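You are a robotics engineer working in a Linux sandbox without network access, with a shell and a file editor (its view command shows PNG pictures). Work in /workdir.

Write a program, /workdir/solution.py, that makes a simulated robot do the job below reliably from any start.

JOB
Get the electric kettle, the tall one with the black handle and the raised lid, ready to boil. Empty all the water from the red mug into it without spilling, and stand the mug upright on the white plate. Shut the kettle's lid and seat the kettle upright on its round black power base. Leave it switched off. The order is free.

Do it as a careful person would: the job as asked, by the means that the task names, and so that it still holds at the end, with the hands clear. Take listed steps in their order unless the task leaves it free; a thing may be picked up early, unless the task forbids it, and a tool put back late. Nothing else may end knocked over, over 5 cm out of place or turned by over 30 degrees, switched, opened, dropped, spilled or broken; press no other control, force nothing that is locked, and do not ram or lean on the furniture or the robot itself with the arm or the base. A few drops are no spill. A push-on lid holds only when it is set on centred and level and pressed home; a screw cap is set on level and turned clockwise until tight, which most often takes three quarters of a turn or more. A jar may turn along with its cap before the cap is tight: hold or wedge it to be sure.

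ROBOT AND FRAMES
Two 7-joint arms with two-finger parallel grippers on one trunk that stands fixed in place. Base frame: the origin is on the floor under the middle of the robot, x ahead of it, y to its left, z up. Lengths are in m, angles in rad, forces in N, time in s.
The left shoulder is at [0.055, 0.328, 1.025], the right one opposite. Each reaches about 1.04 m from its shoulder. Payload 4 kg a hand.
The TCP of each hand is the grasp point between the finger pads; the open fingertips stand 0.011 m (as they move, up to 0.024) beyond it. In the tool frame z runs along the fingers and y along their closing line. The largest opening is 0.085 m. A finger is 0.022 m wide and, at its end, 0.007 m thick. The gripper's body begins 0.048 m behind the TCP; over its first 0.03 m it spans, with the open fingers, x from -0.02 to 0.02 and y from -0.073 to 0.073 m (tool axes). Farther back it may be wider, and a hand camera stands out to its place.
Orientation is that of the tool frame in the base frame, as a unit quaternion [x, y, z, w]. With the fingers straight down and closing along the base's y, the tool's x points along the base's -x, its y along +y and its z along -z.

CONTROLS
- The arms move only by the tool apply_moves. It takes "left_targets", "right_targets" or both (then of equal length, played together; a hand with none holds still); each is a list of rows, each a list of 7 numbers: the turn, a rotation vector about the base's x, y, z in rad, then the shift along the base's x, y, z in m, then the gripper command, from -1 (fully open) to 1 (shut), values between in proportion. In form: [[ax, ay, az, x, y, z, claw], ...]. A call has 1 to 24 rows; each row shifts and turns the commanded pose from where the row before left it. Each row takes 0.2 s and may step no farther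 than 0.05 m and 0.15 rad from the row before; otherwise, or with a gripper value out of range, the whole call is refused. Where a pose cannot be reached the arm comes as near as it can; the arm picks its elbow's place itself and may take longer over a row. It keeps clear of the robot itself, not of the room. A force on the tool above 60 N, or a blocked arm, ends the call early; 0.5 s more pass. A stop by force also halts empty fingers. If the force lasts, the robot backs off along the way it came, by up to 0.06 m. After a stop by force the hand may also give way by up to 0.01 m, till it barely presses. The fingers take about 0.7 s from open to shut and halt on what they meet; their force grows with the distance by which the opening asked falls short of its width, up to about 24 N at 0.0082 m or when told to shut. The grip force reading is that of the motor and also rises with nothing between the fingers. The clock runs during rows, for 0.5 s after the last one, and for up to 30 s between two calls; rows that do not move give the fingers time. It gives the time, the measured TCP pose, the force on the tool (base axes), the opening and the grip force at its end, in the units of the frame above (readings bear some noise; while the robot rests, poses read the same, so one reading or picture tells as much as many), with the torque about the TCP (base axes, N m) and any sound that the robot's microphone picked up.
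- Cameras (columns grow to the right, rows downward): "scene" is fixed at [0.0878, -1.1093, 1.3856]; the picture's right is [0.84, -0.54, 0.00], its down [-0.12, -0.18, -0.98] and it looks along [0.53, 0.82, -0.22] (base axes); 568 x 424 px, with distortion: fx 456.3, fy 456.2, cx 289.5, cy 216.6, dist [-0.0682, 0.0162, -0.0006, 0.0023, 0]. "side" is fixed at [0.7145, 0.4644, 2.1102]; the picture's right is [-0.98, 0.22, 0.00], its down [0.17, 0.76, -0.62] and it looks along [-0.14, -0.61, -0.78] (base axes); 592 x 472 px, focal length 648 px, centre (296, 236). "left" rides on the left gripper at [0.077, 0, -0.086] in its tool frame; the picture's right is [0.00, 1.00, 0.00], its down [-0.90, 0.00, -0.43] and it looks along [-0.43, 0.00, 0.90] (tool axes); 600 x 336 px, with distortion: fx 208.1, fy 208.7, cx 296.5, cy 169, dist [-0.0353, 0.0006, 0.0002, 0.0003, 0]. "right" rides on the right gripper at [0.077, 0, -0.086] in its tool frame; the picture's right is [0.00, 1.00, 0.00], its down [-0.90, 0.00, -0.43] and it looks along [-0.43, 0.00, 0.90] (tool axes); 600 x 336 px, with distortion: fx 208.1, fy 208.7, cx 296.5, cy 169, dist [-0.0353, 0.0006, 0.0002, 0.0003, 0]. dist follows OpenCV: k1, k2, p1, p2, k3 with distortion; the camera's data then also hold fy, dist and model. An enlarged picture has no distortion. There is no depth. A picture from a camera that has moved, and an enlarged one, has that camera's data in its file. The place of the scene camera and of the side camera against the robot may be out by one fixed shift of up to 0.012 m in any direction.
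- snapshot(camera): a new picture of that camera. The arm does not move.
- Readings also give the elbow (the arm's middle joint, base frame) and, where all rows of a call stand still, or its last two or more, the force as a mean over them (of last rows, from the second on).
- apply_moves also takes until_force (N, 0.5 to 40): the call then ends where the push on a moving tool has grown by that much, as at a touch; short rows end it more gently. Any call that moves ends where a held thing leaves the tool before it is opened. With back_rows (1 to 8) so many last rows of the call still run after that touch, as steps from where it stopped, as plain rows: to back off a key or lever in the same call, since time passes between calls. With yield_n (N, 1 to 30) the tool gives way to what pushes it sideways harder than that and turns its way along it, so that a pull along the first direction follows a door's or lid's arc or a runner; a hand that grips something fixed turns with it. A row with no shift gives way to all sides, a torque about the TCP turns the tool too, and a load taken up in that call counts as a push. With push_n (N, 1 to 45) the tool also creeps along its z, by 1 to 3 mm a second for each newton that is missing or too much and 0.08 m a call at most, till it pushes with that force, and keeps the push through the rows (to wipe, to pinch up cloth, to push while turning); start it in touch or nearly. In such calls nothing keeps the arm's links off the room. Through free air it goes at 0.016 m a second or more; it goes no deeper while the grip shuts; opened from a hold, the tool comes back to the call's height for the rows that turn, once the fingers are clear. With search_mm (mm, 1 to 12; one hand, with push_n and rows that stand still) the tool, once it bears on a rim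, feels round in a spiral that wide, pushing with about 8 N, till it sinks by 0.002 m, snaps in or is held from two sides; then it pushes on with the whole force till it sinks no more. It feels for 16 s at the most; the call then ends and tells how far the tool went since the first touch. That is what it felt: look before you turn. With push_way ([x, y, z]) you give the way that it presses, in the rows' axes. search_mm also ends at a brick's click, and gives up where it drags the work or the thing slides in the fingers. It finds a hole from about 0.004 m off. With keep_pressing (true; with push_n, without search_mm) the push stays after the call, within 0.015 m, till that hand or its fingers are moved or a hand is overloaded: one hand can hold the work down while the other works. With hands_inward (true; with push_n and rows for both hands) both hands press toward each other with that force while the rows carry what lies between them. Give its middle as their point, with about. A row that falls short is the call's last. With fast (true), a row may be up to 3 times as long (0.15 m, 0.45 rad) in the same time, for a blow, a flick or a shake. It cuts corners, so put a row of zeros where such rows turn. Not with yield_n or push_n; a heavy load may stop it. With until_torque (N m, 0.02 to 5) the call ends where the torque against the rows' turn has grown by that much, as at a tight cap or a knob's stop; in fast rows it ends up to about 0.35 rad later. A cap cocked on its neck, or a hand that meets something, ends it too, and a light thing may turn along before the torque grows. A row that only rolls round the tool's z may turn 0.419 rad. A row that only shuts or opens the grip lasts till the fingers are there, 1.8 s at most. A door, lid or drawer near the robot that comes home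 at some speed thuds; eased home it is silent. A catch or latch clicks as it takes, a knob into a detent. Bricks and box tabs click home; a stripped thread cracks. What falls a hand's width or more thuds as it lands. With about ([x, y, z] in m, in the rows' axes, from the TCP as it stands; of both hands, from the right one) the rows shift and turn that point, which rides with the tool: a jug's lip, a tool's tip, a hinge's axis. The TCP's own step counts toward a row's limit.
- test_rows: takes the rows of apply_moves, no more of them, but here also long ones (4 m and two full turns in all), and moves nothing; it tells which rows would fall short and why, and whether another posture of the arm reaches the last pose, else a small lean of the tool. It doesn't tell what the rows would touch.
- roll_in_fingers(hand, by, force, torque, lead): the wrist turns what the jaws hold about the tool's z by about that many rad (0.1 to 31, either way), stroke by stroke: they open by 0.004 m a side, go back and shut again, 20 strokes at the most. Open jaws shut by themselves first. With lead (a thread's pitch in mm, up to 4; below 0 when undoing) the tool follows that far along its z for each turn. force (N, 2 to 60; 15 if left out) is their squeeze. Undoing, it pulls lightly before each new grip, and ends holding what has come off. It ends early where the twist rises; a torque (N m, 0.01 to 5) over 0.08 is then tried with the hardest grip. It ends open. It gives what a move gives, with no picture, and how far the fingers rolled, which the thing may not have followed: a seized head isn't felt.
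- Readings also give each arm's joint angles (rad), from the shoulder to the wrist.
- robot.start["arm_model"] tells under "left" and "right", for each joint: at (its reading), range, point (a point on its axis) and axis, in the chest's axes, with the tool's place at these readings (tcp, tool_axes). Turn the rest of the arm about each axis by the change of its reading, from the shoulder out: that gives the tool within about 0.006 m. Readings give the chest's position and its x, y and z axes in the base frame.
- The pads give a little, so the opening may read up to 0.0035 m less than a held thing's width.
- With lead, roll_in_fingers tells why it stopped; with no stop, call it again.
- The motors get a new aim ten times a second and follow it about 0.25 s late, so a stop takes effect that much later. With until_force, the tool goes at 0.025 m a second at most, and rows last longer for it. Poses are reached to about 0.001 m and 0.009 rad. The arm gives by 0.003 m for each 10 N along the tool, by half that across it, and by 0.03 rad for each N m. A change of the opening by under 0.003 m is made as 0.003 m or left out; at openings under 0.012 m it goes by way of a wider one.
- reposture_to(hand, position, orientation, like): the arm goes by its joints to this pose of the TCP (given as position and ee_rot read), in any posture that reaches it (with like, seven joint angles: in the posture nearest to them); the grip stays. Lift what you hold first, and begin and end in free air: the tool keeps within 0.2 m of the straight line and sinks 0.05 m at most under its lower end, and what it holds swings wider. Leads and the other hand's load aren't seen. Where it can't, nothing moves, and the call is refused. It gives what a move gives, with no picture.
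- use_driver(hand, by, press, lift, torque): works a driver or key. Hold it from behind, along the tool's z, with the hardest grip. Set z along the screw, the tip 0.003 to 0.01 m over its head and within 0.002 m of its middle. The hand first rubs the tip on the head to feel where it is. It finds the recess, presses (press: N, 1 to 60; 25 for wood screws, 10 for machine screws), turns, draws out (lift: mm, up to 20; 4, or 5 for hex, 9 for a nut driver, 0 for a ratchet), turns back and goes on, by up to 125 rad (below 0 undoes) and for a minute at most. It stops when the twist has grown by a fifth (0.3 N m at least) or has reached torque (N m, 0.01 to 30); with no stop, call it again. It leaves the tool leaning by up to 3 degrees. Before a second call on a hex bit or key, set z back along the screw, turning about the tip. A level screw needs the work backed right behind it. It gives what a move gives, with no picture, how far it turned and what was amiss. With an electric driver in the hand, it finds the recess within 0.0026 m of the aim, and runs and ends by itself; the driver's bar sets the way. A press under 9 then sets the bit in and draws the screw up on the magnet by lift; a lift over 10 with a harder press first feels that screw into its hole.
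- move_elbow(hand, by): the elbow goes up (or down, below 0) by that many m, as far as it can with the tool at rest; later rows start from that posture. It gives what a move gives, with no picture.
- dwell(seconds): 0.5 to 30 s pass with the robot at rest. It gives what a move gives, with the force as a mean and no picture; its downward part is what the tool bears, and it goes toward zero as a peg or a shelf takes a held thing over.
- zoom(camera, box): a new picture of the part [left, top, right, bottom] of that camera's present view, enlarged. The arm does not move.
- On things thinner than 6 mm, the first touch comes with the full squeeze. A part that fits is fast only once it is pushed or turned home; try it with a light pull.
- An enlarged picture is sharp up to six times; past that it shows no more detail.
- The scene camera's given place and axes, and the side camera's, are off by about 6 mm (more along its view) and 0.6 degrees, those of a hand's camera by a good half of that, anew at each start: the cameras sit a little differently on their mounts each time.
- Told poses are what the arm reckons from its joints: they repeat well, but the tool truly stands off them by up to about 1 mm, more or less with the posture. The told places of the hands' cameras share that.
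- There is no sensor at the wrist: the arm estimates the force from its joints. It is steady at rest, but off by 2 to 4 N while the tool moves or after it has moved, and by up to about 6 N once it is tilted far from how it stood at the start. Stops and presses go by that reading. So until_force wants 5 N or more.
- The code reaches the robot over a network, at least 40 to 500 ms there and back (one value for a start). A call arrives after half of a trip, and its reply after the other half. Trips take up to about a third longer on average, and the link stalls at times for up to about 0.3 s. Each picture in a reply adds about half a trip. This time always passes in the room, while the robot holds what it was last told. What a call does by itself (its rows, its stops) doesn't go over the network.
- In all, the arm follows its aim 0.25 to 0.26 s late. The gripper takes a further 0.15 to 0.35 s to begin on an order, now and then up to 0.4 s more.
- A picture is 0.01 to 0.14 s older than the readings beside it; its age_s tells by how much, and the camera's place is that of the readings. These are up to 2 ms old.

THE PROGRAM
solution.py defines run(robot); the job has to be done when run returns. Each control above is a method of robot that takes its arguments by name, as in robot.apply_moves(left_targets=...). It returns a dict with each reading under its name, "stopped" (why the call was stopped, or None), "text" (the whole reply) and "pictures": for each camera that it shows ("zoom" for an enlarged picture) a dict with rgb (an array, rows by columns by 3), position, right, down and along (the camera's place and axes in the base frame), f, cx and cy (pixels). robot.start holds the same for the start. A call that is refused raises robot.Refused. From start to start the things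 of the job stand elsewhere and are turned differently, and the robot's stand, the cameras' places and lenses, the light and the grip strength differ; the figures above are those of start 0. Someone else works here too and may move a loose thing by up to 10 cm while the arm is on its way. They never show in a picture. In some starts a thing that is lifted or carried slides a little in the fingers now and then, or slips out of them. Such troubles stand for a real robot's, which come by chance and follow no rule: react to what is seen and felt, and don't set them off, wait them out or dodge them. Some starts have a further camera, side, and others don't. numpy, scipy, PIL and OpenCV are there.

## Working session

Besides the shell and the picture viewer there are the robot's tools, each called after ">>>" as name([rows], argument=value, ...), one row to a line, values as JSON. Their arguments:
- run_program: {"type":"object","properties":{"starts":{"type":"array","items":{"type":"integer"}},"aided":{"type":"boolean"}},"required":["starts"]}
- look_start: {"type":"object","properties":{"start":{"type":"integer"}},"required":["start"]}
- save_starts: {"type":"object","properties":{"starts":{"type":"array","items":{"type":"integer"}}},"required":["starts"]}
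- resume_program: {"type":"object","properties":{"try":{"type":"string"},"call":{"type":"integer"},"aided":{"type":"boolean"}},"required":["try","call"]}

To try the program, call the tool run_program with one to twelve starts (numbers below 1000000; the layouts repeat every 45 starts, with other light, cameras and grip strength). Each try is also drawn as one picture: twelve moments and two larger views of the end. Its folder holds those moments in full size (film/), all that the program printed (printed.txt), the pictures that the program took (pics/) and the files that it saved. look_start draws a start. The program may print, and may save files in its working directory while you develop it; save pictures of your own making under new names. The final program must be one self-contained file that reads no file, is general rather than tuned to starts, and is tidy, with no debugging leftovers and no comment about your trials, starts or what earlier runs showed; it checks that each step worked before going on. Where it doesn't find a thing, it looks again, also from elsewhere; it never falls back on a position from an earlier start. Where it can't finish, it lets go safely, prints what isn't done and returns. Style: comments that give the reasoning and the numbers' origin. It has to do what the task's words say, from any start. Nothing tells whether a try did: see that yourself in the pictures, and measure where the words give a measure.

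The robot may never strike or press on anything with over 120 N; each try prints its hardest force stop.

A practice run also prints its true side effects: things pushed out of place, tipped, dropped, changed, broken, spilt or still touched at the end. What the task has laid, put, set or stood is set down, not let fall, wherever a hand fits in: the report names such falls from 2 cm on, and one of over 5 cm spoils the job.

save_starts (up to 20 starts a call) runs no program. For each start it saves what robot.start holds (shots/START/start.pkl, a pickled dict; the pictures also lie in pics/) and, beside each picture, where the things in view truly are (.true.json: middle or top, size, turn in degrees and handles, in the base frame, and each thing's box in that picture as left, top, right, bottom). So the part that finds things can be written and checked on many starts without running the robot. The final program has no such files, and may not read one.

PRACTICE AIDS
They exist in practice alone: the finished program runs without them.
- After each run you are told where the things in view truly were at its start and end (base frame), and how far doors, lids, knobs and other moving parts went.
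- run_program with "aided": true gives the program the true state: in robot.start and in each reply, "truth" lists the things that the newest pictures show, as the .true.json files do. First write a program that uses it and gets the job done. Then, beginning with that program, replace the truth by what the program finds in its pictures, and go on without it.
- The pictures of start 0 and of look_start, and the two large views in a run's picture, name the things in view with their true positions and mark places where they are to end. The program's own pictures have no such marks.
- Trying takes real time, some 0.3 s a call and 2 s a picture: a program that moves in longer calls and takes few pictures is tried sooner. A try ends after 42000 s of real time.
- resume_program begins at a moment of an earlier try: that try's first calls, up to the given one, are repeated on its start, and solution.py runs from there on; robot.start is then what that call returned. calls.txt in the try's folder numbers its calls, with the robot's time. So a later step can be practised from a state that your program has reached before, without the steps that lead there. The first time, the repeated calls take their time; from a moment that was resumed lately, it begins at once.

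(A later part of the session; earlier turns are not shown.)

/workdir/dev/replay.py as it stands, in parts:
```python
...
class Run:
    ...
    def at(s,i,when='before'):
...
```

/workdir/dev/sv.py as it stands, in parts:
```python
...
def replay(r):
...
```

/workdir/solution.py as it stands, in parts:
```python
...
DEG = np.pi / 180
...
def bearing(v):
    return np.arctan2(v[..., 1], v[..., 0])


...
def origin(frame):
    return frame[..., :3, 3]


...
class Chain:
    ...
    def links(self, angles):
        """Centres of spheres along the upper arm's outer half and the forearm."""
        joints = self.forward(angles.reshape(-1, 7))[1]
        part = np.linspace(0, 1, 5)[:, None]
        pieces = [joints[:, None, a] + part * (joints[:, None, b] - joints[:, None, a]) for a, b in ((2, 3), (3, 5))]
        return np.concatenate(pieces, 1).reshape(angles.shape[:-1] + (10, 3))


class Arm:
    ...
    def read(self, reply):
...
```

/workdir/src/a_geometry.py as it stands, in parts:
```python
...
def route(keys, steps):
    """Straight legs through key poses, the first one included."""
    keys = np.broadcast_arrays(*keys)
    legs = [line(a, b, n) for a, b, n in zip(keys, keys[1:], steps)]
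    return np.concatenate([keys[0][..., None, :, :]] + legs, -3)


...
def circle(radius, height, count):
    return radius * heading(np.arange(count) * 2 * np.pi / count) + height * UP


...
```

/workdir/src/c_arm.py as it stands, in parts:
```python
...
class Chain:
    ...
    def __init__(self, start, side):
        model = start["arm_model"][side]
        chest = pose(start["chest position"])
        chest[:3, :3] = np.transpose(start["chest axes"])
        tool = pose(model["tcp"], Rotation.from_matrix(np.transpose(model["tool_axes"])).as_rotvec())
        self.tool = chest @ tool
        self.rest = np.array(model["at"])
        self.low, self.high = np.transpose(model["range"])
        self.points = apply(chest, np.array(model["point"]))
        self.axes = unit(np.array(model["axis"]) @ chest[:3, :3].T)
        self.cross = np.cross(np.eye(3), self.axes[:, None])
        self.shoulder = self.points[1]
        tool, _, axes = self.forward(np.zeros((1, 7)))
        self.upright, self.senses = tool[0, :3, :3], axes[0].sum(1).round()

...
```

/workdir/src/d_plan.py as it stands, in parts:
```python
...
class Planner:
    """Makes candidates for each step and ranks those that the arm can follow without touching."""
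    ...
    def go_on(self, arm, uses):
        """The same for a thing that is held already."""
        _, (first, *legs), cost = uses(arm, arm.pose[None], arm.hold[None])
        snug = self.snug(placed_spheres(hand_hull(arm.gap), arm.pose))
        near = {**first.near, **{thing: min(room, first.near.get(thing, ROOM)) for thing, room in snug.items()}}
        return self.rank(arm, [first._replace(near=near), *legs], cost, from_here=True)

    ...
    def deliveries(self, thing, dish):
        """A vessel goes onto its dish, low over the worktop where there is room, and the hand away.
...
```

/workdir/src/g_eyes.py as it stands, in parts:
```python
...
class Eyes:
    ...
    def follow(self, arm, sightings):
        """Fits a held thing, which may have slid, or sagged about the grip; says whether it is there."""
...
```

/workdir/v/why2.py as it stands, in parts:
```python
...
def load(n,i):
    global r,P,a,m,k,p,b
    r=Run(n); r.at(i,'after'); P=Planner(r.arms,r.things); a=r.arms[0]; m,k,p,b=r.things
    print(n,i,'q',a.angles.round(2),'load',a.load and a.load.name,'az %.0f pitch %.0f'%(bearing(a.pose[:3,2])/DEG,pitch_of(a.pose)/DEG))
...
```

```bash
cd /workdir && grep -c "blocked" runs/02[4-9]*/out.txt runs/03*/out.txt | grep -v ":0"; grep -h "blocked" runs/02[6-9]*/out.txt runs/03*/out.txt | grep RETRY | cut -c1-170; cat > v/pl.py <<'E'
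import glob,json,os,numpy as np,sys,cv2
from PIL import Image
# pl.py RUN lo hi [RUN lo hi ...] : plate views rectified on the floor plane (x up, y left)
rows=[]
A=sys.argv[1:]
for run,lo,hi in zip(A[::3],A[1::3],A[2::3]):
    al=[f for f in sorted(glob.glob(f'runs/{run}/pics/*.png'),key=lambda f:int(os.path.basename(f).split('_')[0])) if '/000_' not in f]
    ims=[]
    for i,f in enumerate(al):
        if not int(lo)<=i<int(hi) or 'zoom' not in f: continue
        j=json.load(open(f[:-4]+'.json')); im=np.array(Image.open(f).convert('RGB'))
        x,y=np.mgrid[0.12:-0.12:-0.001,0.12:-0.12:-0.001]; P=np.stack([x+.511,y-.388,0*x+.93],-1)-j['position']
        d=P@j['along']; u=P@j['right']/d*j['f']+j['cx']; v=P@j['down']/d*j['f']+j['cy']
        ins=(u>0)&(u<im.shape[1])&(v>0)&(v<im.shape[0])&(d>0)
        if ins[50:190,50:190].mean()<0.95: continue
        r=cv2.remap(im,u.astype('f4'),v.astype('f4'),cv2.INTER_LINEAR)[...,::-1].copy()
        cv2.circle(r,(120,120),30,(0,200,0),1); e=np.array(j['position'])-[.511,-.388,.93]
        cv2.putText(r,'%d az%.0f el%.0f'%(i,np.degrees(np.arctan2(e[1],e[0])),np.degrees(np.arctan2(e[2],np.hypot(*e[:2])))),(2,12),0,.45,(0,255,255),1); ims.append(r)
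    ims=ims[:16]
    while len(ims)%8: ims.append(np.zeros((240,240,3),np.uint8))
    rows+=[np.hstack(ims[k:k+8]) for k in range(0,len(ims),8)]
cv2.imwrite('v/a.png',np.vstack(rows))
E
python3 v/pl.py 035_start177346 0 40 035_start136 0 40 035_start46 0 40 035_start91 0 40
```

```text
runs/024_start21/out.txt:1
runs/024_start8/out.txt:5
runs/027_start985/out.txt:1
runs/028_start1371/out.txt:1
runs/030_start24/out.txt:14
runs/030_start8/out.txt:17
runs/035_start136/out.txt:2
  345 [410/304] RETRY stopped in row 3 (right hand): the arm was blocked; the commanded pose is now the measured one [  0.  -0. -14.] 0.0353
  348 [412/304] RETRY stopped in row 5 (right hand): the arm was blocked; the commanded pose is now the measured one [  0.   2. -11.] 0.0353
  350 [414/304] RETRY stopped in row 5 (right hand): the arm was blocked; the commanded pose is now the measured one [  2.   2. -11.] 0.0353
  352 [416/304] RETRY stopped in row 5 (right hand): the arm was blocked; the commanded pose is now the measured one [ -1.   1. -10.] 0.0353
  354 [418/304] RETRY stopped in row 5 (right hand): the arm was blocked; the commanded pose is now the measured one [ -0.   1. -11.] 0.0353
  359 [422/304] RETRY stopped in row 5 (right hand): the arm was blocked; the commanded pose is now the measured one [ -0.   0. -14.] 0.0353
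  363 [426/304] RETRY stopped in row 5 (right hand): the arm was blocked; the commanded pose is now the measured one [  0.   1. -14.] 0.0353
  618 [473/349] RETRY stopped in row 16 (right hand): the arm was blocked; the commanded pose is now the measured one [ -0.  -0. -16.] 0.0412
  620 [475/349] RETRY stopped in row 4 (right hand): the arm was blocked; the commanded pose is now the measured one [ -1.  -1. -15.] 0.0412
  625 [477/349] RETRY stopped in row 11 (right hand): the arm was blocked; the commanded pose is now the measured one [  0.  -1. -14.] 0.0405
  629 [479/349] RETRY stopped in row 8 (right hand): the arm was blocked; the commanded pose is now the measured one [  0.  -2. -12.] 0.0405
  632 [481/349] RETRY stopped in row 8 (right hand): the arm was blocked; the commanded pose is now the measured one [ -0.  -0. -11.] 0.0405
  636 [483/349] RETRY stopped in row 8 (right hand): the arm was blocked; the commanded pose is now the measured one [  0.  -2. -12.] 0.0405
  639 [485/349] RETRY stopped in row 8 (right hand): the arm was blocked; the commanded pose is now the measured one [  0.  -1. -13.] 0.0405
  208 [193/139] RETRY stopped in row 18 (right hand): the arm was blocked (upper arm on something outside); the commanded pose is now the measured one [-1. -1. -4.] 0.011
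```

View /workdir/v/a.png

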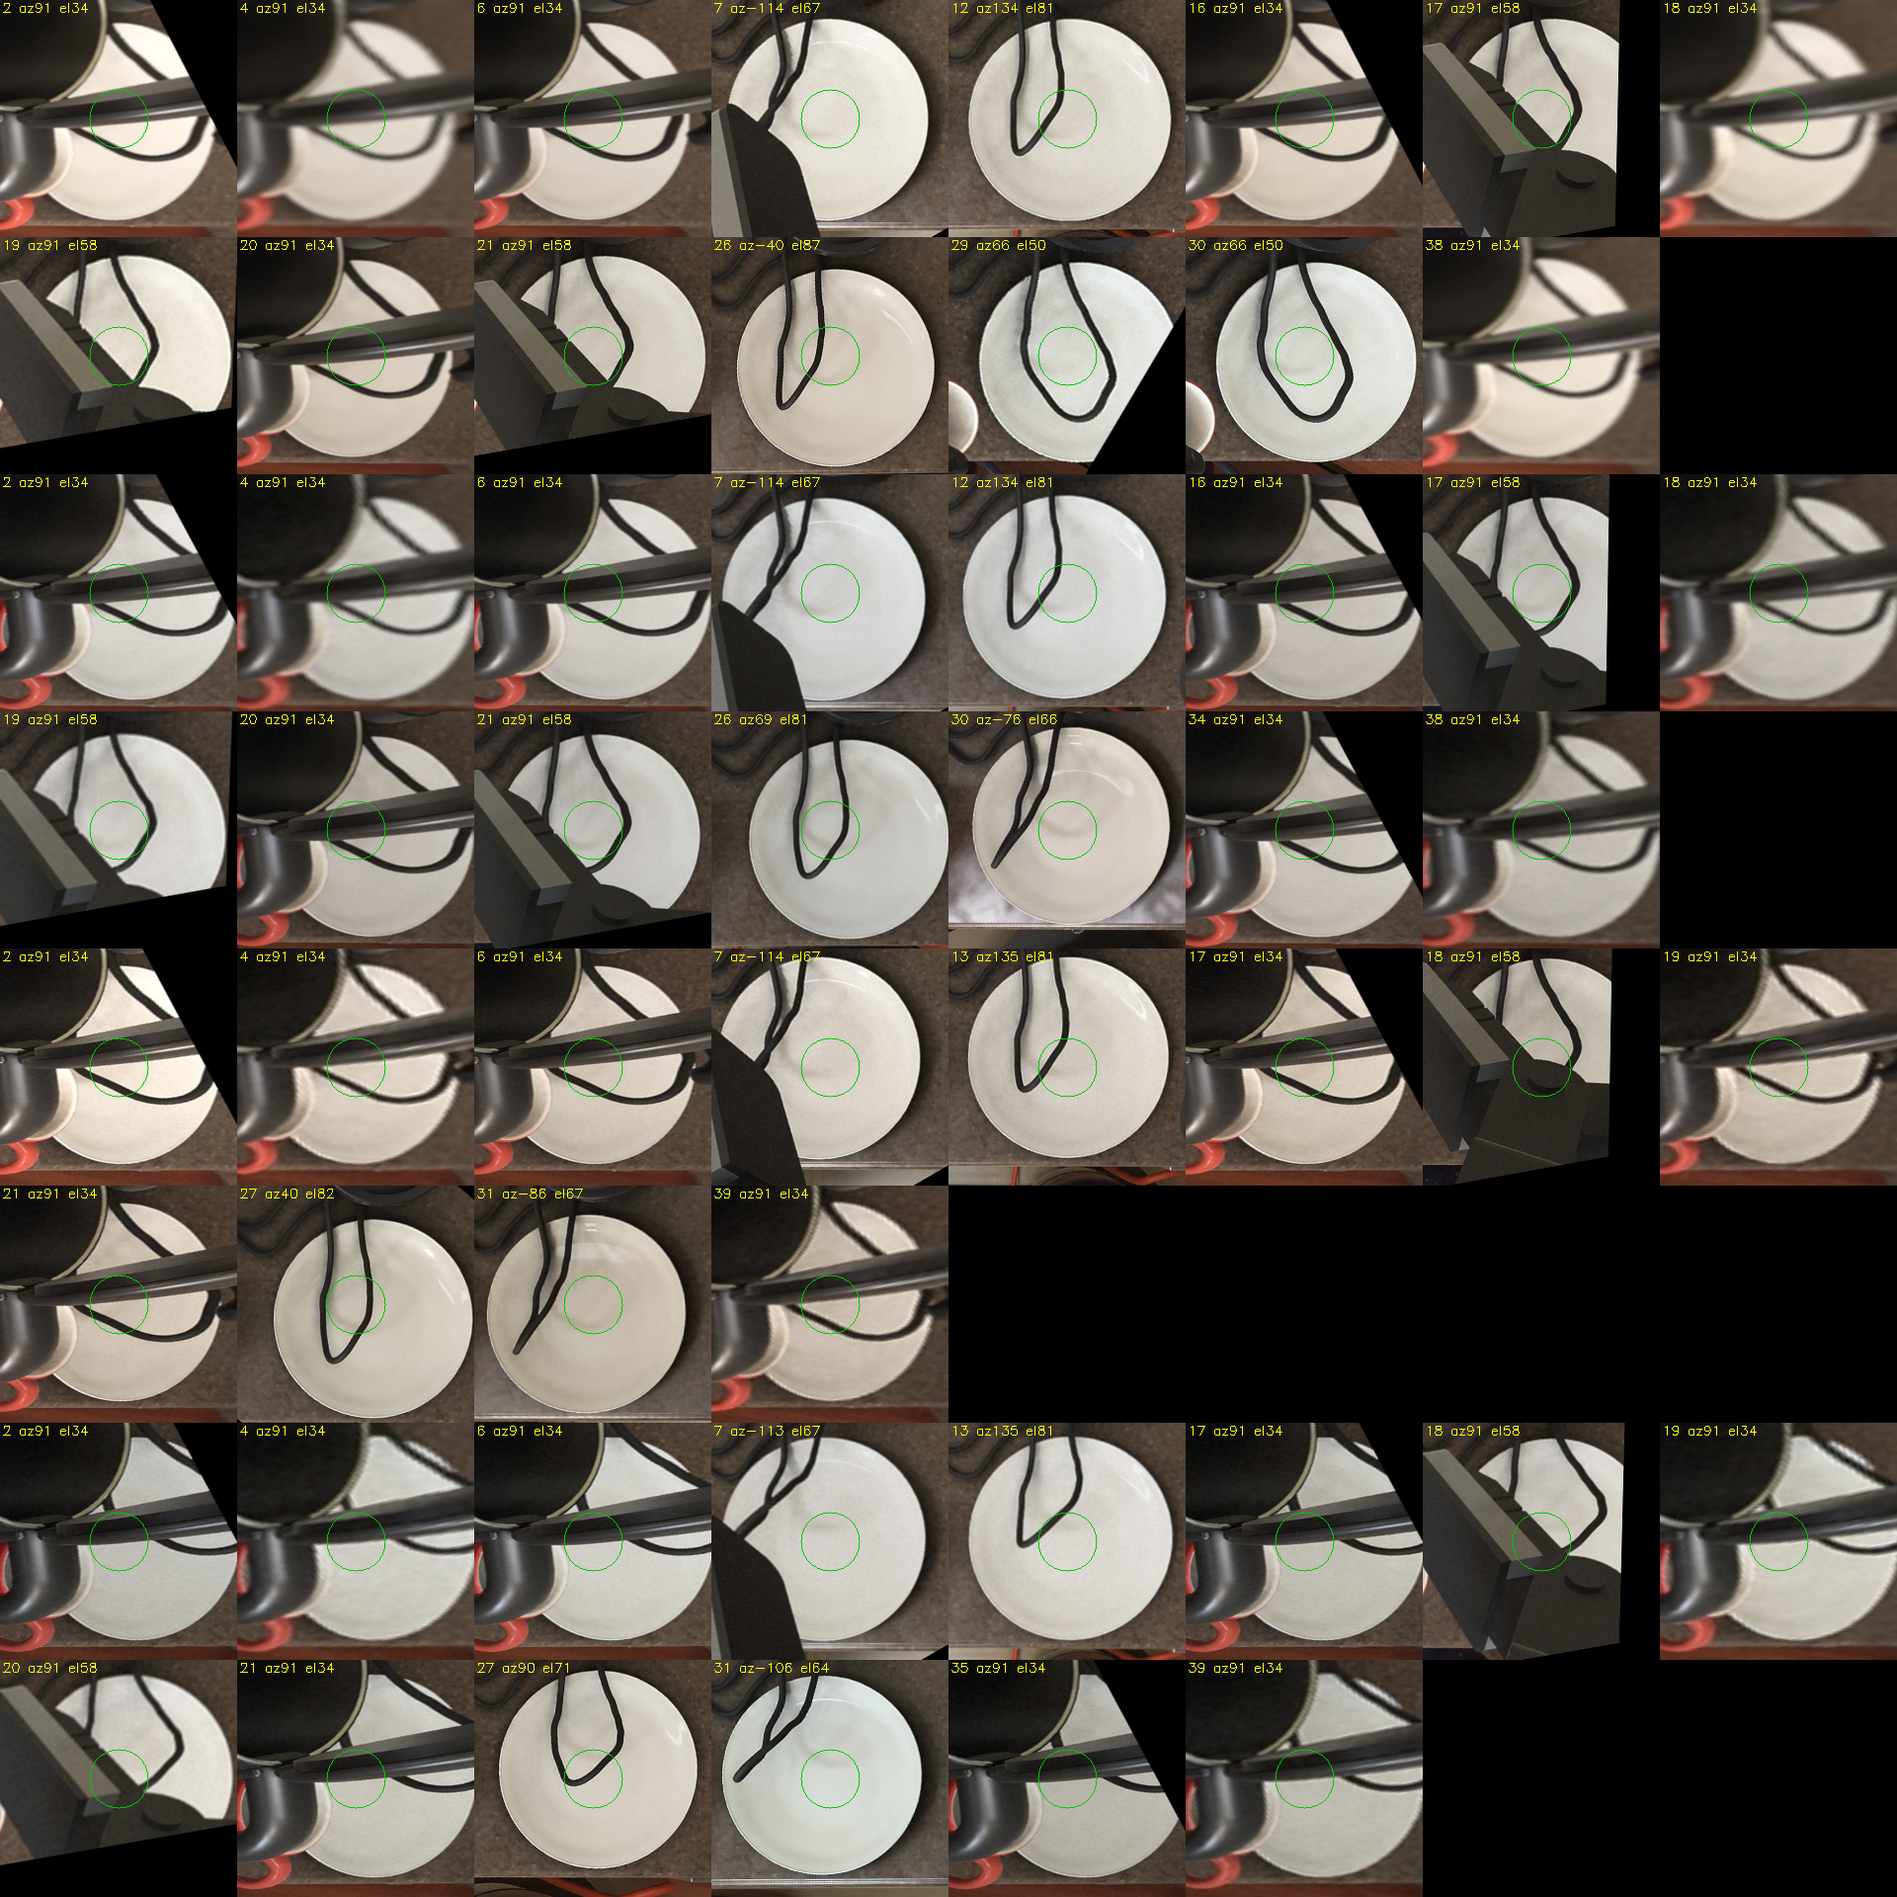

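```bash
cd /workdir && grep -n "" runs/035_start136/out.txt | sed -n '/183 \[173/,/218 \[218/p' | cut -c1-190; grep -h "something outside\|on something\|touch" runs/0[23]*/out.txt | grep ">" | cut -c1-150 | sed 's/.*> //' | sed 's/row [0-9]*/row N/' | sort | uniq -c | sort -rn | head; grep -l "something outside" runs/0[23]*/out.txt; cat src/c_arm.py
```

```text
51:  183 [173/125] place_mug
52:  183 [173/125] convey right  plate F [ 0.  0. -5.] gap 0.0119
53:  183 [173/125]    go_on 2.6
54:  185 [179/129]    look mug ok a0.76/380 e(-0 -0 -1) y-15/-15 t2/2  HELD gap0.0119 F[ 1.  0. -6.] 0.3s #35
55:  185 [182/132]    look plate ok a0.92/251 e(-0 0 0) t0/0  0.2s #36
56:  194 [188/136]    look mug ok a0.73/366 e(-0 0 -0) y-91/-92 t1/1  HELD gap0.0119 F[-1.  1. -7.] 0.2s #37
57:  194 [191/139]    look plate ok a0.93/277 e(-0 0 0) t0/0  0.1s #38
58:  208 [193/139]     > appl the right upper arm leant on something, up to 61 N
59:  208 [193/139]     > appl hardest press of base, trunk or arm so far: 60 N
60:  208 [193/139]     > appl stops so far: 1
61:  208 [193/139]     > appl stopped in row 18 (right hand): the arm was blocked (upper arm on something outside); the commanded pose is now the measured one
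62:  208 [193/139] RETRY stopped in row 18 (right hand): the arm was blocked (upper arm on something outside); the commanded pose is now the measured one [-1. -1. -4.] 0.0119
63:  208 [193/139] place_mug
64:  208 [193/139] convey right  plate F [-1. -1. -4.] gap 0.0119
65:  208 [193/139]    go_on 31.4
66:  210 [195/139]     > appl hardest press of base, trunk or arm so far: 60 N
67:  210 [195/139]     > appl stops so far: 1
68:  210 [199/143]    look mug ok a0.69/390 e(-1 -0 0) y-171/-171 t0/0  HELD gap0.0119 F[-1. -1. -3.] 0.3s #39
69:  210 [202/146]    look plate ok a0.94/259 e(-0 0 0) t0/0  0.2s #40
70:  214 [203/146]     > appl hardest press of base, trunk or arm so far: 60 N
71:  214 [203/146]     > appl stops so far: 1
72:  214 [207/150]    look mug ok a0.69/389 e(-1 0 0) y-170/-170 t0/0  HELD gap0.0119 F[-1. -0. -3.] 0.2s #41
73:  214 [210/153]    look plate ok a0.94/257 e(-0 0 0) t0/0  0.1s #42
74:  218 [211/153]     > appl hardest press of base, trunk or arm so far: 60 N
75:  218 [211/153]     > appl stops so far: 1
76:  218 [215/157]    look mug ok a0.66/374 e(-0 -0 -0) y-170/-170 t0/0  HELD gap0.0119 F[-1. -1. -2.] 0.3s #43
77:  218 [218/160]    look plate ok a0.93/225 e(-0 0 0) t0/0  0.1s #44
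      1 appl the right upper arm leant on something, up to 61 N
      1 appl the left forearm leant on something, up to 9 N
      1 appl the left forearm leant on something, up to 12 N
      1 appl the left forearm leant on something, up to 10 N
      1 appl stopped in row N (right hand): the arm was blocked (upper arm on something outside); the commanded pose is now the measure
      1 appl stopped in row N (right hand): the arm was blocked (hand on something outside); the commanded pose is now the measured one
runs/028_start1371/out.txt
runs/035_start136/out.txt

# ---------------------------------------------------------------- the arms

OPEN = 0.085
UPPER_ARM, FOREARM, WRIST = 0.421, 0.314, 0.31  # from the shoulder to the elbow, the wrist's centre and the TCP
LINK = 0.055  # the radius that covers the arm's links
ARM_WEIGHTS = 19.5, 19.2, 10.1  # the arm's own weight (N), lumped at the elbow, the wrist and the TCP
MAST = np.array([[-0.055, 0, 0.75], [-0.055, 0, 1.53], [0.03, 0, 1.53]])  # between the shoulders, with its head
SHOULDER_TORQUE, WRIST_TORQUE = 34.5, 7.9  # reckoned with these weights, the motors give way past this (N m)


def fingertip(gap):
    """How far the fingertips stand beyond the TCP; they swing forward as they close."""
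    return np.interp(gap, [0, 0.025, 0.047, 0.07, OPEN], [0.0245, 0.024, 0.021, 0.016, 0.011])


def hand_hull(gap):
    """Spheres (x, y, z, radius) in the tool frame that cover the hand, measured on side views."""
    tip, half = fingertip(gap), gap / 2
    x, y, z = choices([-0.005, 0.005], [-1, 1], [0.006, 0.018, 0.030])
    parts = [spheres(np.column_stack([x, y * (half + 0.0065), tip - z]), 0.0065)]
    x, y = choices([-0.006, 0.006], [-1, 1])
    knuckle, root = np.array([half + 0.015, tip - 0.051]), np.array([0.046 + 0.12 * gap, -0.072])
    for across, back in (knuckle, (knuckle + root) / 2, root):
        parts.append(spheres(np.column_stack([x, y * across, np.full(4, back)]), 0.013))
    x, y = choices([-0.012, 0, 0.012], [-0.014, 0, 0.014])
    return np.vstack(parts + [
        spheres(np.column_stack([x, y, np.full(9, -0.058)]), 0.010),  # palm
        spheres([[0, 0, -0.085]], 0.030),
        spheres([[0, 0, z] for z in (-0.115, -0.15, -0.19, -0.23, -0.27)], 0.042),
        spheres([[0, 0, -WRIST]], LINK),
        spheres([[0.079, 0, -0.095], [-0.043, 0, -0.088], [-0.043, 0, -0.108]], 0.021),  # camera, its weight
        spheres([[0.053, y, -0.152] for y in (-0.03, 0, 0.03)], 0.021)])  # the wrist's own camera housing


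class Chain:
    """One arm's kinematics, for many postures at once."""

    def __init__(self, start, side):
        model = start["arm_model"][side]
        chest = pose(start["chest position"])
        chest[:3, :3] = np.transpose(start["chest axes"])
        tool = pose(model["tcp"], Rotation.from_matrix(np.transpose(model["tool_axes"])).as_rotvec())
        self.tool = chest @ tool
        self.rest = np.array(model["at"])
        self.low, self.high = np.transpose(model["range"])
        self.points = apply(chest, np.array(model["point"]))
        self.axes = unit(np.array(model["axis"]) @ chest[:3, :3].T)
        self.cross = np.cross(np.eye(3), self.axes[:, None])
        self.shoulder = self.points[1]
        tool, _, axes = self.forward(np.zeros((1, 7)))
        self.upright, self.senses = tool[0, :3, :3], axes[0].sum(1).round()

    def forward(self, angles):
        """The tool's poses, and the joints' places and axes, for n x 7 angles."""
        count, change = len(angles), angles - self.rest
        turn, shift = np.tile(np.eye(3), (count, 1, 1)), np.zeros((count, 3))
        points, axes = np.empty((count, 7, 3)), np.empty((count, 7, 3))
        for i, cross in enumerate(self.cross):
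            points[:, i], axes[:, i] = turn @ self.points[i] + shift, turn @ self.axes[i]
            angle = change[:, i, None, None]
            turn = turn @ (np.eye(3) + np.sin(angle) * cross + (1 - np.cos(angle)) * (cross @ cross))
            shift = points[:, i] - turn @ self.points[i]
        moved = np.tile(np.eye(4), (count, 1, 1))
        moved[:, :3, :3], moved[:, :3, 3] = turn, shift
        return moved @ self.tool, points, axes

    def solve(self, angles, goal, rounds):
        """Damped least squares. Like the robot, it spends the spare joint on turning the joints least."""
        for left in range(rounds, -1, -1):
            tool, points, axes = self.forward(angles)
            twist = np.cross(tool[:, :3, :3], goal[..., :3, :3], axis=-2).sum(-1) / 2
            error = np.hstack([origin(goal) - origin(tool), WRIST * twist])
            if not left:
                flipped = np.einsum("...ij,...ij", tool[:, :3, :3], goal[..., :3, :3]) < 1
                return angles, norm(error) + flipped
            jacobian = np.concatenate([np.cross(axes, origin(tool)[:, None] - points), WRIST * axes], 2)
            weights = np.linalg.solve(np.swapaxes(jacobian, 1, 2) @ jacobian + 1e-4 * np.eye(6), error[..., None])
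            step = (jacobian @ weights)[..., 0]
            step *= np.minimum(1, 0.4 / (np.abs(step).max(1, keepdims=True) + 1e-9))
            angles = np.clip(angles + step, self.low, self.high)

    def postures(self, goals, swing, bend):
        """Postures for n poses, with the elbow swung left from its highest place and the wrist bent to a side (+-1).

        Shoulder and wrist are nearly ball joints, each a turn about z, y and z; a few steps do the rest.
        """
        def ball(turn, sign):
            return (np.arctan2(sign * turn[:, 1, 2], sign * turn[:, 0, 2]),
                    sign * np.arccos(np.clip(turn[:, 2, 2], -1, 1)),
                    np.arctan2(sign * turn[:, 2, 1], -sign * turn[:, 2, 0]))

        wrist = origin(backed(goals, WRIST)) - self.shoulder
        span, out, aside = norm(wrist), unit(wrist), unit(np.cross(UP, wrist))
        lean = np.cos(swing)[:, None] * np.cross(out, aside) + np.sin(swing)[:, None] * aside
        along = np.clip((UPPER_ARM ** 2 + span ** 2 - FOREARM ** 2) / (2 * UPPER_ARM * span), -1, 1)[:, None]
        upper, hinge = along * out + np.sqrt(1 - along ** 2) * lean, np.cross(lean, out)
        elbow = np.arccos(np.clip((span ** 2 - UPPER_ARM ** 2 - FOREARM ** 2) / (2 * UPPER_ARM * FOREARM), -1, 1))
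        at_shoulder = np.stack([np.cross(hinge, upper), hinge, upper], -1)
        at_elbow = at_shoulder @ pose(turn=np.outer(elbow, [0, 1, 0]))[:, :3, :3]
        at_wrist = np.swapaxes(at_elbow, 1, 2) @ goals[:, :3, :3] @ self.upright.T
        leans_back = np.abs(wrap(bearing(upper) - bearing(out))) > 120 * DEG
        angles = np.column_stack([*ball(at_shoulder, 1 - 2 * leans_back), elbow, *ball(at_wrist, bend)])
        return self.solve(np.clip(angles * self.senses, self.low, self.high), goals, 4)[0]

    def easiest(self, goal):
        """The least twisted posture for one pose with the elbow up."""
        return min(self.postures(np.array([goal, goal]), np.zeros(2), np.array([1, -1])), key=norm)

    def follow(self, angles, paths):
        """Postures along n paths, and each path's least distance to a joint's end (-1: not followed)."""
        postures, slack = np.zeros(paths.shape[:2] + (7,)), np.full(len(paths), np.inf)
        alive = np.arange(len(paths))
        for i in range(paths.shape[1]):
            before = angles
            angles, error = self.solve(angles, paths[alive, i], 4)
            # Near a singular posture the joints race; such a path is as bad as one out of reach.
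            kept = (error < 0.004) & (np.abs(angles - before).max(1, initial=0) < 0.9)
            # The elbow's last 0.35 rad before it is straight add under 0.012 m of reach.
            ends = np.minimum(np.minimum(angles - self.low, self.high - angles).min(1, initial=9), angles[:, 3] - 0.35)
            postures[alive, i], slack[alive] = angles, np.where(kept, np.minimum(slack[alive], ends), -1)
            angles, alive = angles[kept], alive[kept]
            if not len(alive):
                break
        return postures, slack

    def strain(self, angles, weight, centre):
        """The share of its strength that the most burdened joint needs for the arm and a load at this centre."""
        tool, joints, axes = self.forward(angles.reshape(-1, 7))
        loads = list(zip((*ARM_WEIGHTS, weight), (joints[:, 3], joints[:, 5], origin(tool), centre.reshape(-1, 3))))
        shares, in_hand = [], loads[2:]
        for i, limit, borne in ((1, SHOULDER_TORQUE, loads), (4, WRIST_TORQUE, in_hand), (5, WRIST_TORQUE, in_hand)):
            moment = np.cross(sum(force * (place - joints[:, i]) for force, place in borne), UP)
            shares.append(np.abs((moment * axes[:, i]).sum(-1)) / limit)
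        return np.max(shares, 0).reshape(angles.shape[:-1])

    def links(self, angles):
        """Centres of spheres along the upper arm's outer half and the forearm."""
        joints = self.forward(angles.reshape(-1, 7))[1]
        part = np.linspace(0, 1, 5)[:, None]
        pieces = [joints[:, None, a] + part * (joints[:, None, b] - joints[:, None, a]) for a, b in ((2, 3), (3, 5))]
        return np.concatenate(pieces, 1).reshape(angles.shape[:-1] + (10, 3))


class Arm:
    """One arm: its last readings and its elementary moves."""

    def __init__(self, robot, side):
        self.robot, self.side = robot, side
        self.chain = Chain(robot.start, side)
        self.claw = -1.0
        self.load = self.hold = None  # the thing held, and its pose in the tool frame
        self.heard = ""
        self.read(robot.start)

    def read(self, reply):
        def reading(name):
            return np.array(reply[f"{self.side}_{name}"], float)

        self.pose = pose(reading("position"), Rotation.from_quat(reading("ee_rot")).as_rotvec())
        self.angles, self.force = reading("joint angles"), reading("ft_force")
        self.gap = float(reading("finger_gap"))
        self.heard += " ".join(row for row in reply["text"].splitlines() if row.startswith("heard"))
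        if self.load:
            self.load.pose = self.pose @ self.hold
        return reply

    def hull(self):
        return np.vstack([placed_spheres(hand_hull(self.gap), self.pose), spheres(self.chain.links(self.angles), LINK)])

    def rows(self, path, step, turn):
        """Rows of even speed from the present pose through the poses of a path."""
        keys = np.concatenate([self.pose[None], np.reshape(path, (-1, 4, 4))])
        turns = turn_between(keys[:-1], keys[1:])
        spans = np.maximum(norm(np.diff(origin(keys), axis=0)) / step, norm(turns) / turn) + 1e-6
        run = np.r_[0, np.cumsum(spans)]
        # The speed rises and falls over two rows, so that water and loads stay calm.
        speed = np.ones(int(np.ceil(run[-1])) + 2)
        speed[[0, -1]] = 0.35
        at = np.cumsum(speed) * run[-1] / speed.sum()
        leg = np.clip(np.searchsorted(run, at) - 1, 0, len(spans) - 1)
        part = ((at - run[leg]) / spans[leg])[:, None]
        poses = pose(turn=turns[leg] * part) @ keys[leg]
        poses[:, :3, 3] = origin(keys[leg]) + part * (origin(keys[leg + 1]) - origin(keys[leg]))
        return self.steps(poses)

    def steps(self, poses):
        poses = np.concatenate([self.pose[None], poses])
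        moves = np.hstack([turn_between(poses[:-1], poses[1:]), np.diff(origin(poses), axis=0)])
        return [[*map(float, move), self.claw] for move in moves]

    def play(self, rows, **options):
        """Runs rows; returns why the arm stopped early, or None."""
        for part in np.array_split(np.arange(len(rows)), -(-len(rows) // 24)):
            targets = {f"{self.side}_targets": [rows[i] for i in part]}
            reply = self.read(self.robot.apply_moves(**targets, **options))
            if reply["stopped"]:
                return reply["stopped"]
        return None

    def move(self, path, step=0.03, turn=0.1, **options):
        return self.play(self.rows(path, step, turn), **options)

    def at(self, goal):
        return alike(self.pose, goal, 0.008, 0.06)

    def set_gap(self, gap):
        self.claw = float(np.clip(1 - 2 * gap / OPEN, -1, 1))
        self.play([[0.0] * 6 + [self.claw]])

    def rest(self, seconds):
        self.read(self.robot.dwell(seconds=seconds))

    def can_follow(self, path):
        """The robot's own verdict on a path from here, since it picks its elbow itself."""
        picked = path[np.unique(np.linspace(0, len(path) - 1, 24).round().astype(int))]
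        reply = self.robot.test_rows(**{f"{self.side}_targets": self.steps(picked)})
        return "would fall short" not in reply["text"]

    def reposture(self, angles, goal=None):
        goal = self.chain.forward(angles[None])[0][0] if goal is None else goal
        try:
            self.read(self.robot.reposture_to(
                hand=self.side, position=origin(goal).tolist(), like=angles.tolist(),
                orientation=Rotation.from_matrix(goal[:3, :3]).as_quat().tolist()))
        except self.robot.Refused:
            return False
        return self.at(goal)
```

View /workdir/runs/035_start136/film.png

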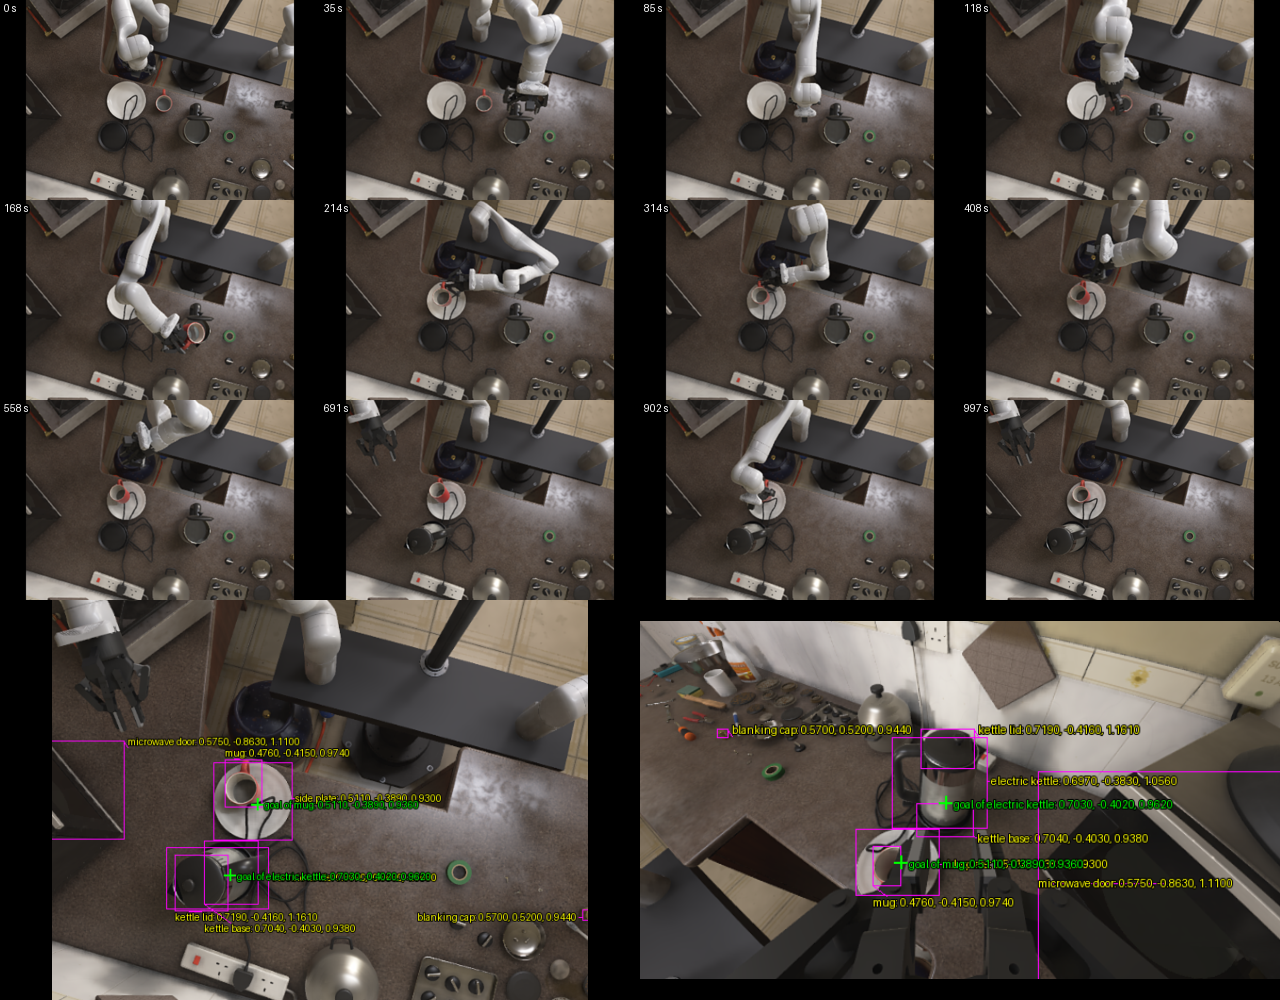

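```bash
cd /workdir && md5sum solution.py && diff -rq old/src_run033 src
cat > v/elb.py <<'E'
exec(open('/workdir/dev/replay.py').read())
r=Run('035_start136'); a=r.arms[0]
for i in range(33,46):
    e=r.LOG[i]; P,q,g,ld,h=e['before']['arms']['right']
    L=a.chain.links(q); print(i,e['call'],e['thing'],'tcp',origin(P),'az %.0f'%(bearing(P[:3,2])/DEG),'q',q.round(2),'elbow',L[4],'wrist',L[9])
E
python3 v/elb.py; sed -n 170,197p runs/035_start136/calls.txt
```

```text
a4f187de6f547ae0fd71252f3f0e22ba  solution.py
Files old/src_run033/b_things.py and src/b_things.py differ
Files old/src_run033/g_eyes.py and src/g_eyes.py differ
Files old/src_run033/i_job.py and src/i_job.py differ
33 162 None tcp [ 0.651 -0.088  1.262] az 60 q [ 0.01  0.36 -0.04  1.17 -0.87  1.12  1.58] elbow [ 0.208 -0.334  1.419] wrist [ 0.521 -0.31   1.432]
34 167 mug tcp [ 0.608 -0.015  1.273] az -6 q [1.03 0.3  0.2  1.3  0.95 1.   0.93] elbow [ 0.129 -0.225  1.426] wrist [0.335 0.012 1.417]
35 175 mug tcp [ 0.67  -0.112  1.24 ] az 81 q [-0.25  0.66 -0.26  1.   -1.11  1.42  1.59] elbow [ 0.308 -0.399  1.358] wrist [ 0.621 -0.402  1.336]
36 179 plate tcp [ 0.67  -0.112  1.24 ] az 81 q [-0.25  0.66 -0.26  1.   -1.11  1.42  1.59] elbow [ 0.308 -0.399  1.358] wrist [ 0.621 -0.402  1.336]
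37 184 mug tcp [ 0.605 -0.324  1.24 ] az 2 q [-0.47 -0.1  -0.39  2.05 -2.29  0.17  2.26] elbow [ 0.016 -0.314  1.443] wrist [ 0.306 -0.336  1.325]
38 188 plate tcp [ 0.605 -0.324  1.24 ] az 2 q [-0.47 -0.1  -0.39  2.05 -2.29  0.17  2.26] elbow [ 0.016 -0.314  1.443] wrist [ 0.306 -0.336  1.325]
39 195 mug tcp [ 0.441 -0.397  1.063] az -77 q [-1.92 -1.75 -0.88  2.   -0.8   1.1  -0.52] elbow [0.192 0.061 0.945] wrist [ 0.372 -0.106  1.142]
40 199 plate tcp [ 0.441 -0.397  1.063] az -77 q [-1.92 -1.75 -0.88  2.   -0.8   1.1  -0.52] elbow [0.192 0.061 0.945] wrist [ 0.372 -0.106  1.142]
41 203 mug tcp [ 0.442 -0.397  1.063] az -76 q [-1.91 -1.74 -0.89  2.   -0.81  1.09 -0.52] elbow [0.191 0.062 0.947] wrist [ 0.37  -0.107  1.142]
42 207 plate tcp [ 0.442 -0.397  1.063] az -76 q [-1.91 -1.74 -0.89  2.   -0.81  1.09 -0.52] elbow [0.191 0.062 0.947] wrist [ 0.37  -0.107  1.142]
43 211 mug tcp [ 0.441 -0.396  1.015] az -76 q [-1.88 -1.84 -0.96  2.05 -0.86  1.08 -0.57] elbow [0.175 0.058 0.908] wrist [ 0.368 -0.106  1.094]
44 215 plate tcp [ 0.441 -0.396  1.015] az -76 q [-1.88 -1.84 -0.96  2.05 -0.86  1.08 -0.57] elbow [0.175 0.058 0.908] wrist [ 0.368 -0.106  1.094]
45 219 mug tcp [ 0.441 -0.396  0.999] az -76 q [-1.88 -1.88 -0.98  2.05 -0.89  1.1  -0.58] elbow [0.172 0.053 0.891] wrist [ 0.368 -0.106  1.079]
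170 174.8 s zoom
171 175.1 s zoom
172 177.5 s dwell
173 183.0 s apply_moves
174 183.3 s test_rows
175 184.6 s apply_moves
176 184.8 s zoom
177 185.1 s zoom
178 185.4 s zoom
179 185.7 s zoom
180 186.2 s zoom
181 186.5 s zoom
182 186.7 s zoom
183 190.2 s apply_moves
184 193.6 s apply_moves
185 193.7 s zoom
186 194.0 s zoom
187 194.3 s zoom
188 194.5 s zoom
189 195.0 s zoom
190 195.2 s zoom
191 195.5 s zoom
192 203.5 s apply_moves
193 208.5 s apply_moves
194 208.8 s test_rows
195 210.1 s apply_moves
196 210.3 s zoom
197 210.5 s zoom
```

```bash
cd /workdir && cat > v/elb.py <<'E'
exec(open('/workdir/dev/replay.py').read())
r=Run('035_start136'); a=r.arms[0]
def show(a,path):
    post,sl=a.chain.follow(a.angles[None],path[None])
    for q,P in zip(post[0],path): print('   ',origin(P),'az %4.0f'%(bearing(P[:3,2])/DEG),q.round(2),'elbow',a.chain.links(q)[4])
    print('   slack',sl)
e,V=r.at(35,'after'); pl=Planner(r.arms,r.things)
plans=pl.go_on(a,pl.deliveries(r.by['mug'],r.by['plate']))
for p in plans[:8]: print('cost %.2f'%p.cost,'end az %.0f'%(bearing(p.paths[3][-1][:3,2])/DEG),'mid',origin(p.paths[1][-1]))
p=plans[0]; path=np.concatenate(p.paths[:4]); show(a,path)
print('fine'); fine=route([a.pose,*path],[6]*len(path))[1:]; post,sl=a.chain.follow(a.angles[None],fine[None])
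for q,P in list(zip(post[0],fine))[5::6]: print('   ',origin(P),q.round(2),'elbow',a.chain.links(q)[4])
e,V=r.at(37,'after'); print('from actual'); show(a,np.concatenate(p.paths[2:4]))
plans=pl.go_on(a,pl.deliveries(r.by['mug'],r.by['plate']))
for p in plans[:8]: print('cost %.2f'%p.cost,'end az %.0f'%(bearing(p.paths[3][-1][:3,2])/DEG),'mid',origin(p.paths[1][-1]))
E
python3 v/elb.py
```

```text
cost 3.14 end az 16 mid [ 0.601 -0.295  1.237]
cost 3.17 end az 16 mid [ 0.658 -0.313  1.237]
cost 3.29 end az 16 mid [ 0.715 -0.331  1.237]
cost 3.59 end az 26 mid [ 0.606 -0.291  1.237]
cost 3.71 end az 26 mid [ 0.663 -0.309  1.237]
cost 3.84 end az 26 mid [ 0.72  -0.327  1.237]
cost 5.04 end az 16 mid [ 0.601 -0.295  1.237]
cost 5.07 end az 16 mid [ 0.658 -0.313  1.237]
    [ 0.67  -0.112  1.24 ] az   81 [-0.25  0.66 -0.26  1.   -1.11  1.42  1.59] elbow [ 0.308 -0.399  1.357]
    [ 0.671 -0.114  1.239] az   81 [-0.26  0.67 -0.27  1.02 -1.14  1.42  1.61] elbow [ 0.311 -0.404  1.354]
    [ 0.671 -0.114  1.238] az   81 [-0.26  0.67 -0.27  1.02 -1.14  1.42  1.61] elbow [ 0.311 -0.404  1.354]
    [ 0.671 -0.114  1.237] az   81 [-0.26  0.67 -0.27  1.02 -1.14  1.42  1.61] elbow [ 0.311 -0.404  1.354]
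    [ 0.66  -0.145  1.237] az   75 [-0.34  0.59 -0.26  1.18 -1.18  1.37  1.67] elbow [ 0.277 -0.412  1.376]
    [ 0.649 -0.176  1.237] az   70 [-0.4   0.51 -0.25  1.31 -1.21  1.32  1.72] elbow [ 0.244 -0.415  1.393]
    [ 0.638 -0.206  1.237] az   65 [-0.47  0.43 -0.24  1.43 -1.25  1.29  1.76] elbow [ 0.214 -0.414  1.407]
    [ 0.626 -0.236  1.237] az   59 [-0.53  0.36 -0.22  1.53 -1.29  1.27  1.79] elbow [ 0.186 -0.41   1.418]
    [ 0.614 -0.266  1.237] az   54 [-0.58  0.3  -0.19  1.62 -1.32  1.24  1.82] elbow [ 0.16  -0.403  1.427]
    [ 0.601 -0.295  1.237] az   48 [-0.63  0.24 -0.17  1.7  -1.35  1.23  1.84] elbow [ 0.136 -0.393  1.434]
    [ 0.588 -0.324  1.237] az   43 [-0.68  0.18 -0.14  1.77 -1.38  1.21  1.85] elbow [ 0.115 -0.382  1.439]
    [ 0.574 -0.352  1.237] az   37 [-0.72  0.13 -0.1   1.84 -1.4   1.19  1.86] elbow [ 0.097 -0.37   1.442]
    [ 0.56  -0.379  1.237] az   32 [-0.76  0.08 -0.07  1.89 -1.42  1.17  1.87] elbow [ 0.08  -0.357  1.444]
    [ 0.546 -0.406  1.237] az   27 [-0.8   0.03 -0.04  1.94 -1.44  1.15  1.87] elbow [ 0.066 -0.344  1.445]
    [ 0.532 -0.433  1.237] az   21 [-0.84 -0.01 -0.01  1.98 -1.45  1.12  1.87] elbow [ 0.054 -0.331  1.445]
    [ 0.517 -0.458  1.237] az   16 [-0.87 -0.05  0.02  2.02 -1.46  1.09  1.86] elbow [ 0.043 -0.318  1.445]
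    [ 0.517 -0.458  1.163] az   16 [-0.87  0.06  0.02  2.19 -1.6   1.08  2.17] elbow [ 0.072 -0.352  1.445]
    [ 0.517 -0.458  1.089] az   16 [-0.87  0.23  0.02  2.33 -1.76  1.12  2.51] elbow [ 0.117 -0.406  1.435]
    [ 0.517 -0.458  1.015] az   16 [-0.87  0.46  0.02  2.42 -1.9   1.21  2.85] elbow [ 0.175 -0.476  1.402]
    [ 0.517 -0.458  0.985] az   16 [-0.87  0.56  0.02  2.44 -1.94  1.25  2.97] elbow [ 0.201 -0.506  1.38 ]
   slack [0.083]
fine
    [ 0.67  -0.112  1.24 ] [-0.25  0.66 -0.26  1.   -1.11  1.42  1.59] elbow [ 0.308 -0.399  1.357]
    [ 0.671 -0.114  1.239] [-0.26  0.67 -0.27  1.02 -1.14  1.42  1.61] elbow [ 0.311 -0.404  1.354]
    [ 0.671 -0.114  1.238] [-0.26  0.67 -0.27  1.02 -1.14  1.42  1.61] elbow [ 0.311 -0.404  1.354]
    [ 0.671 -0.114  1.237] [-0.26  0.67 -0.27  1.02 -1.14  1.42  1.61] elbow [ 0.311 -0.404  1.354]
    [ 0.66  -0.145  1.237] [-0.34  0.59 -0.26  1.18 -1.18  1.37  1.67] elbow [ 0.277 -0.412  1.376]
    [ 0.649 -0.176  1.237] [-0.4   0.51 -0.25  1.31 -1.22  1.33  1.72] elbow [ 0.244 -0.415  1.393]
    [ 0.638 -0.206  1.237] [-0.46  0.43 -0.23  1.43 -1.26  1.29  1.76] elbow [ 0.214 -0.413  1.407]
    [ 0.626 -0.236  1.237] [-0.52  0.36 -0.21  1.53 -1.29  1.27  1.79] elbow [ 0.186 -0.409  1.418]
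    [ 0.614 -0.266  1.237] [-0.58  0.3  -0.18  1.62 -1.33  1.25  1.82] elbow [ 0.16  -0.402  1.427]
    [ 0.601 -0.295  1.237] [-0.63  0.24 -0.15  1.7  -1.36  1.23  1.84] elbow [ 0.137 -0.392  1.434]
    [ 0.588 -0.324  1.237] [-0.67  0.18 -0.12  1.77 -1.38  1.21  1.86] elbow [ 0.116 -0.381  1.439]
    [ 0.574 -0.352  1.237] [-0.71  0.13 -0.09  1.84 -1.4   1.2   1.86] elbow [ 0.097 -0.369  1.442]
    [ 0.56  -0.379  1.237] [-0.75  0.08 -0.06  1.89 -1.42  1.18  1.87] elbow [ 0.081 -0.357  1.444]
    [ 0.546 -0.406  1.237] [-0.79  0.03 -0.02  1.94 -1.44  1.15  1.87] elbow [ 0.066 -0.344  1.445]
    [ 0.532 -0.433  1.237] [-0.82 -0.01  0.01  1.98 -1.45  1.12  1.87] elbow [ 0.054 -0.331  1.445]
    [ 0.517 -0.458  1.237] [-0.85 -0.05  0.03  2.02 -1.46  1.09  1.86] elbow [ 0.043 -0.319  1.445]
    [ 0.517 -0.458  1.163] [-0.85  0.06  0.04  2.19 -1.6   1.08  2.17] elbow [ 0.072 -0.352  1.445]
    [ 0.517 -0.458  1.089] [-0.86  0.23  0.04  2.33 -1.76  1.12  2.51] elbow [ 0.118 -0.405  1.435]
    [ 0.517 -0.458  1.015] [-0.86  0.46  0.04  2.42 -1.89  1.22  2.84] elbow [ 0.178 -0.474  1.402]
    [ 0.517 -0.458  0.985] [-0.85  0.56  0.04  2.44 -1.94  1.26  2.97] elbow [ 0.204 -0.503  1.38 ]
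from actual
    [ 0.588 -0.324  1.237] az   43 [-0.41  0.17  0.22  1.81 -1.41  1.3   1.88] elbow [ 0.123 -0.364  1.439]
    [ 0.574 -0.352  1.237] az   37 [0. 0. 0. 0. 0. 0. 0.] elbow [ 0.06  -0.335  1.446]
    [ 0.56  -0.379  1.237] az   32 [0. 0. 0. 0. 0. 0. 0.] elbow [ 0.06  -0.335  1.446]
    [ 0.546 -0.406  1.237] az   27 [0. 0. 0. 0. 0. 0. 0.] elbow [ 0.06  -0.335  1.446]
    [ 0.532 -0.433  1.237] az   21 [0. 0. 0. 0. 0. 0. 0.] elbow [ 0.06  -0.335  1.446]
    [ 0.517 -0.458  1.237] az   16 [0. 0. 0. 0. 0. 0. 0.] elbow [ 0.06  -0.335  1.446]
    [ 0.517 -0.458  1.163] az   16 [0. 0. 0. 0. 0. 0. 0.] elbow [ 0.06  -0.335  1.446]
    [ 0.517 -0.458  1.089] az   16 [0. 0. 0. 0. 0. 0. 0.] elbow [ 0.06  -0.335  1.446]
    [ 0.517 -0.458  1.015] az   16 [0. 0. 0. 0. 0. 0. 0.] elbow [ 0.06  -0.335  1.446]
    [ 0.517 -0.458  0.985] az   16 [0. 0. 0. 0. 0. 0. 0.] elbow [ 0.06  -0.335  1.446]
   slack [-1.]
cost 3.29 end az 24 mid [ 0.567 -0.391  1.239]
cost 3.35 end az 24 mid [ 0.615 -0.427  1.239]
cost 3.49 end az 24 mid [ 0.664 -0.462  1.239]
cost 4.54 end az 24 mid [ 0.486 -0.332  1.239]
cost 5.19 end az 24 mid [ 0.567 -0.391  1.239]
cost 5.25 end az 24 mid [ 0.615 -0.427  1.239]
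cost 5.39 end az 24 mid [ 0.664 -0.462  1.239]
cost 6.21 end az 34 mid [ 0.573 -0.39   1.239]
```

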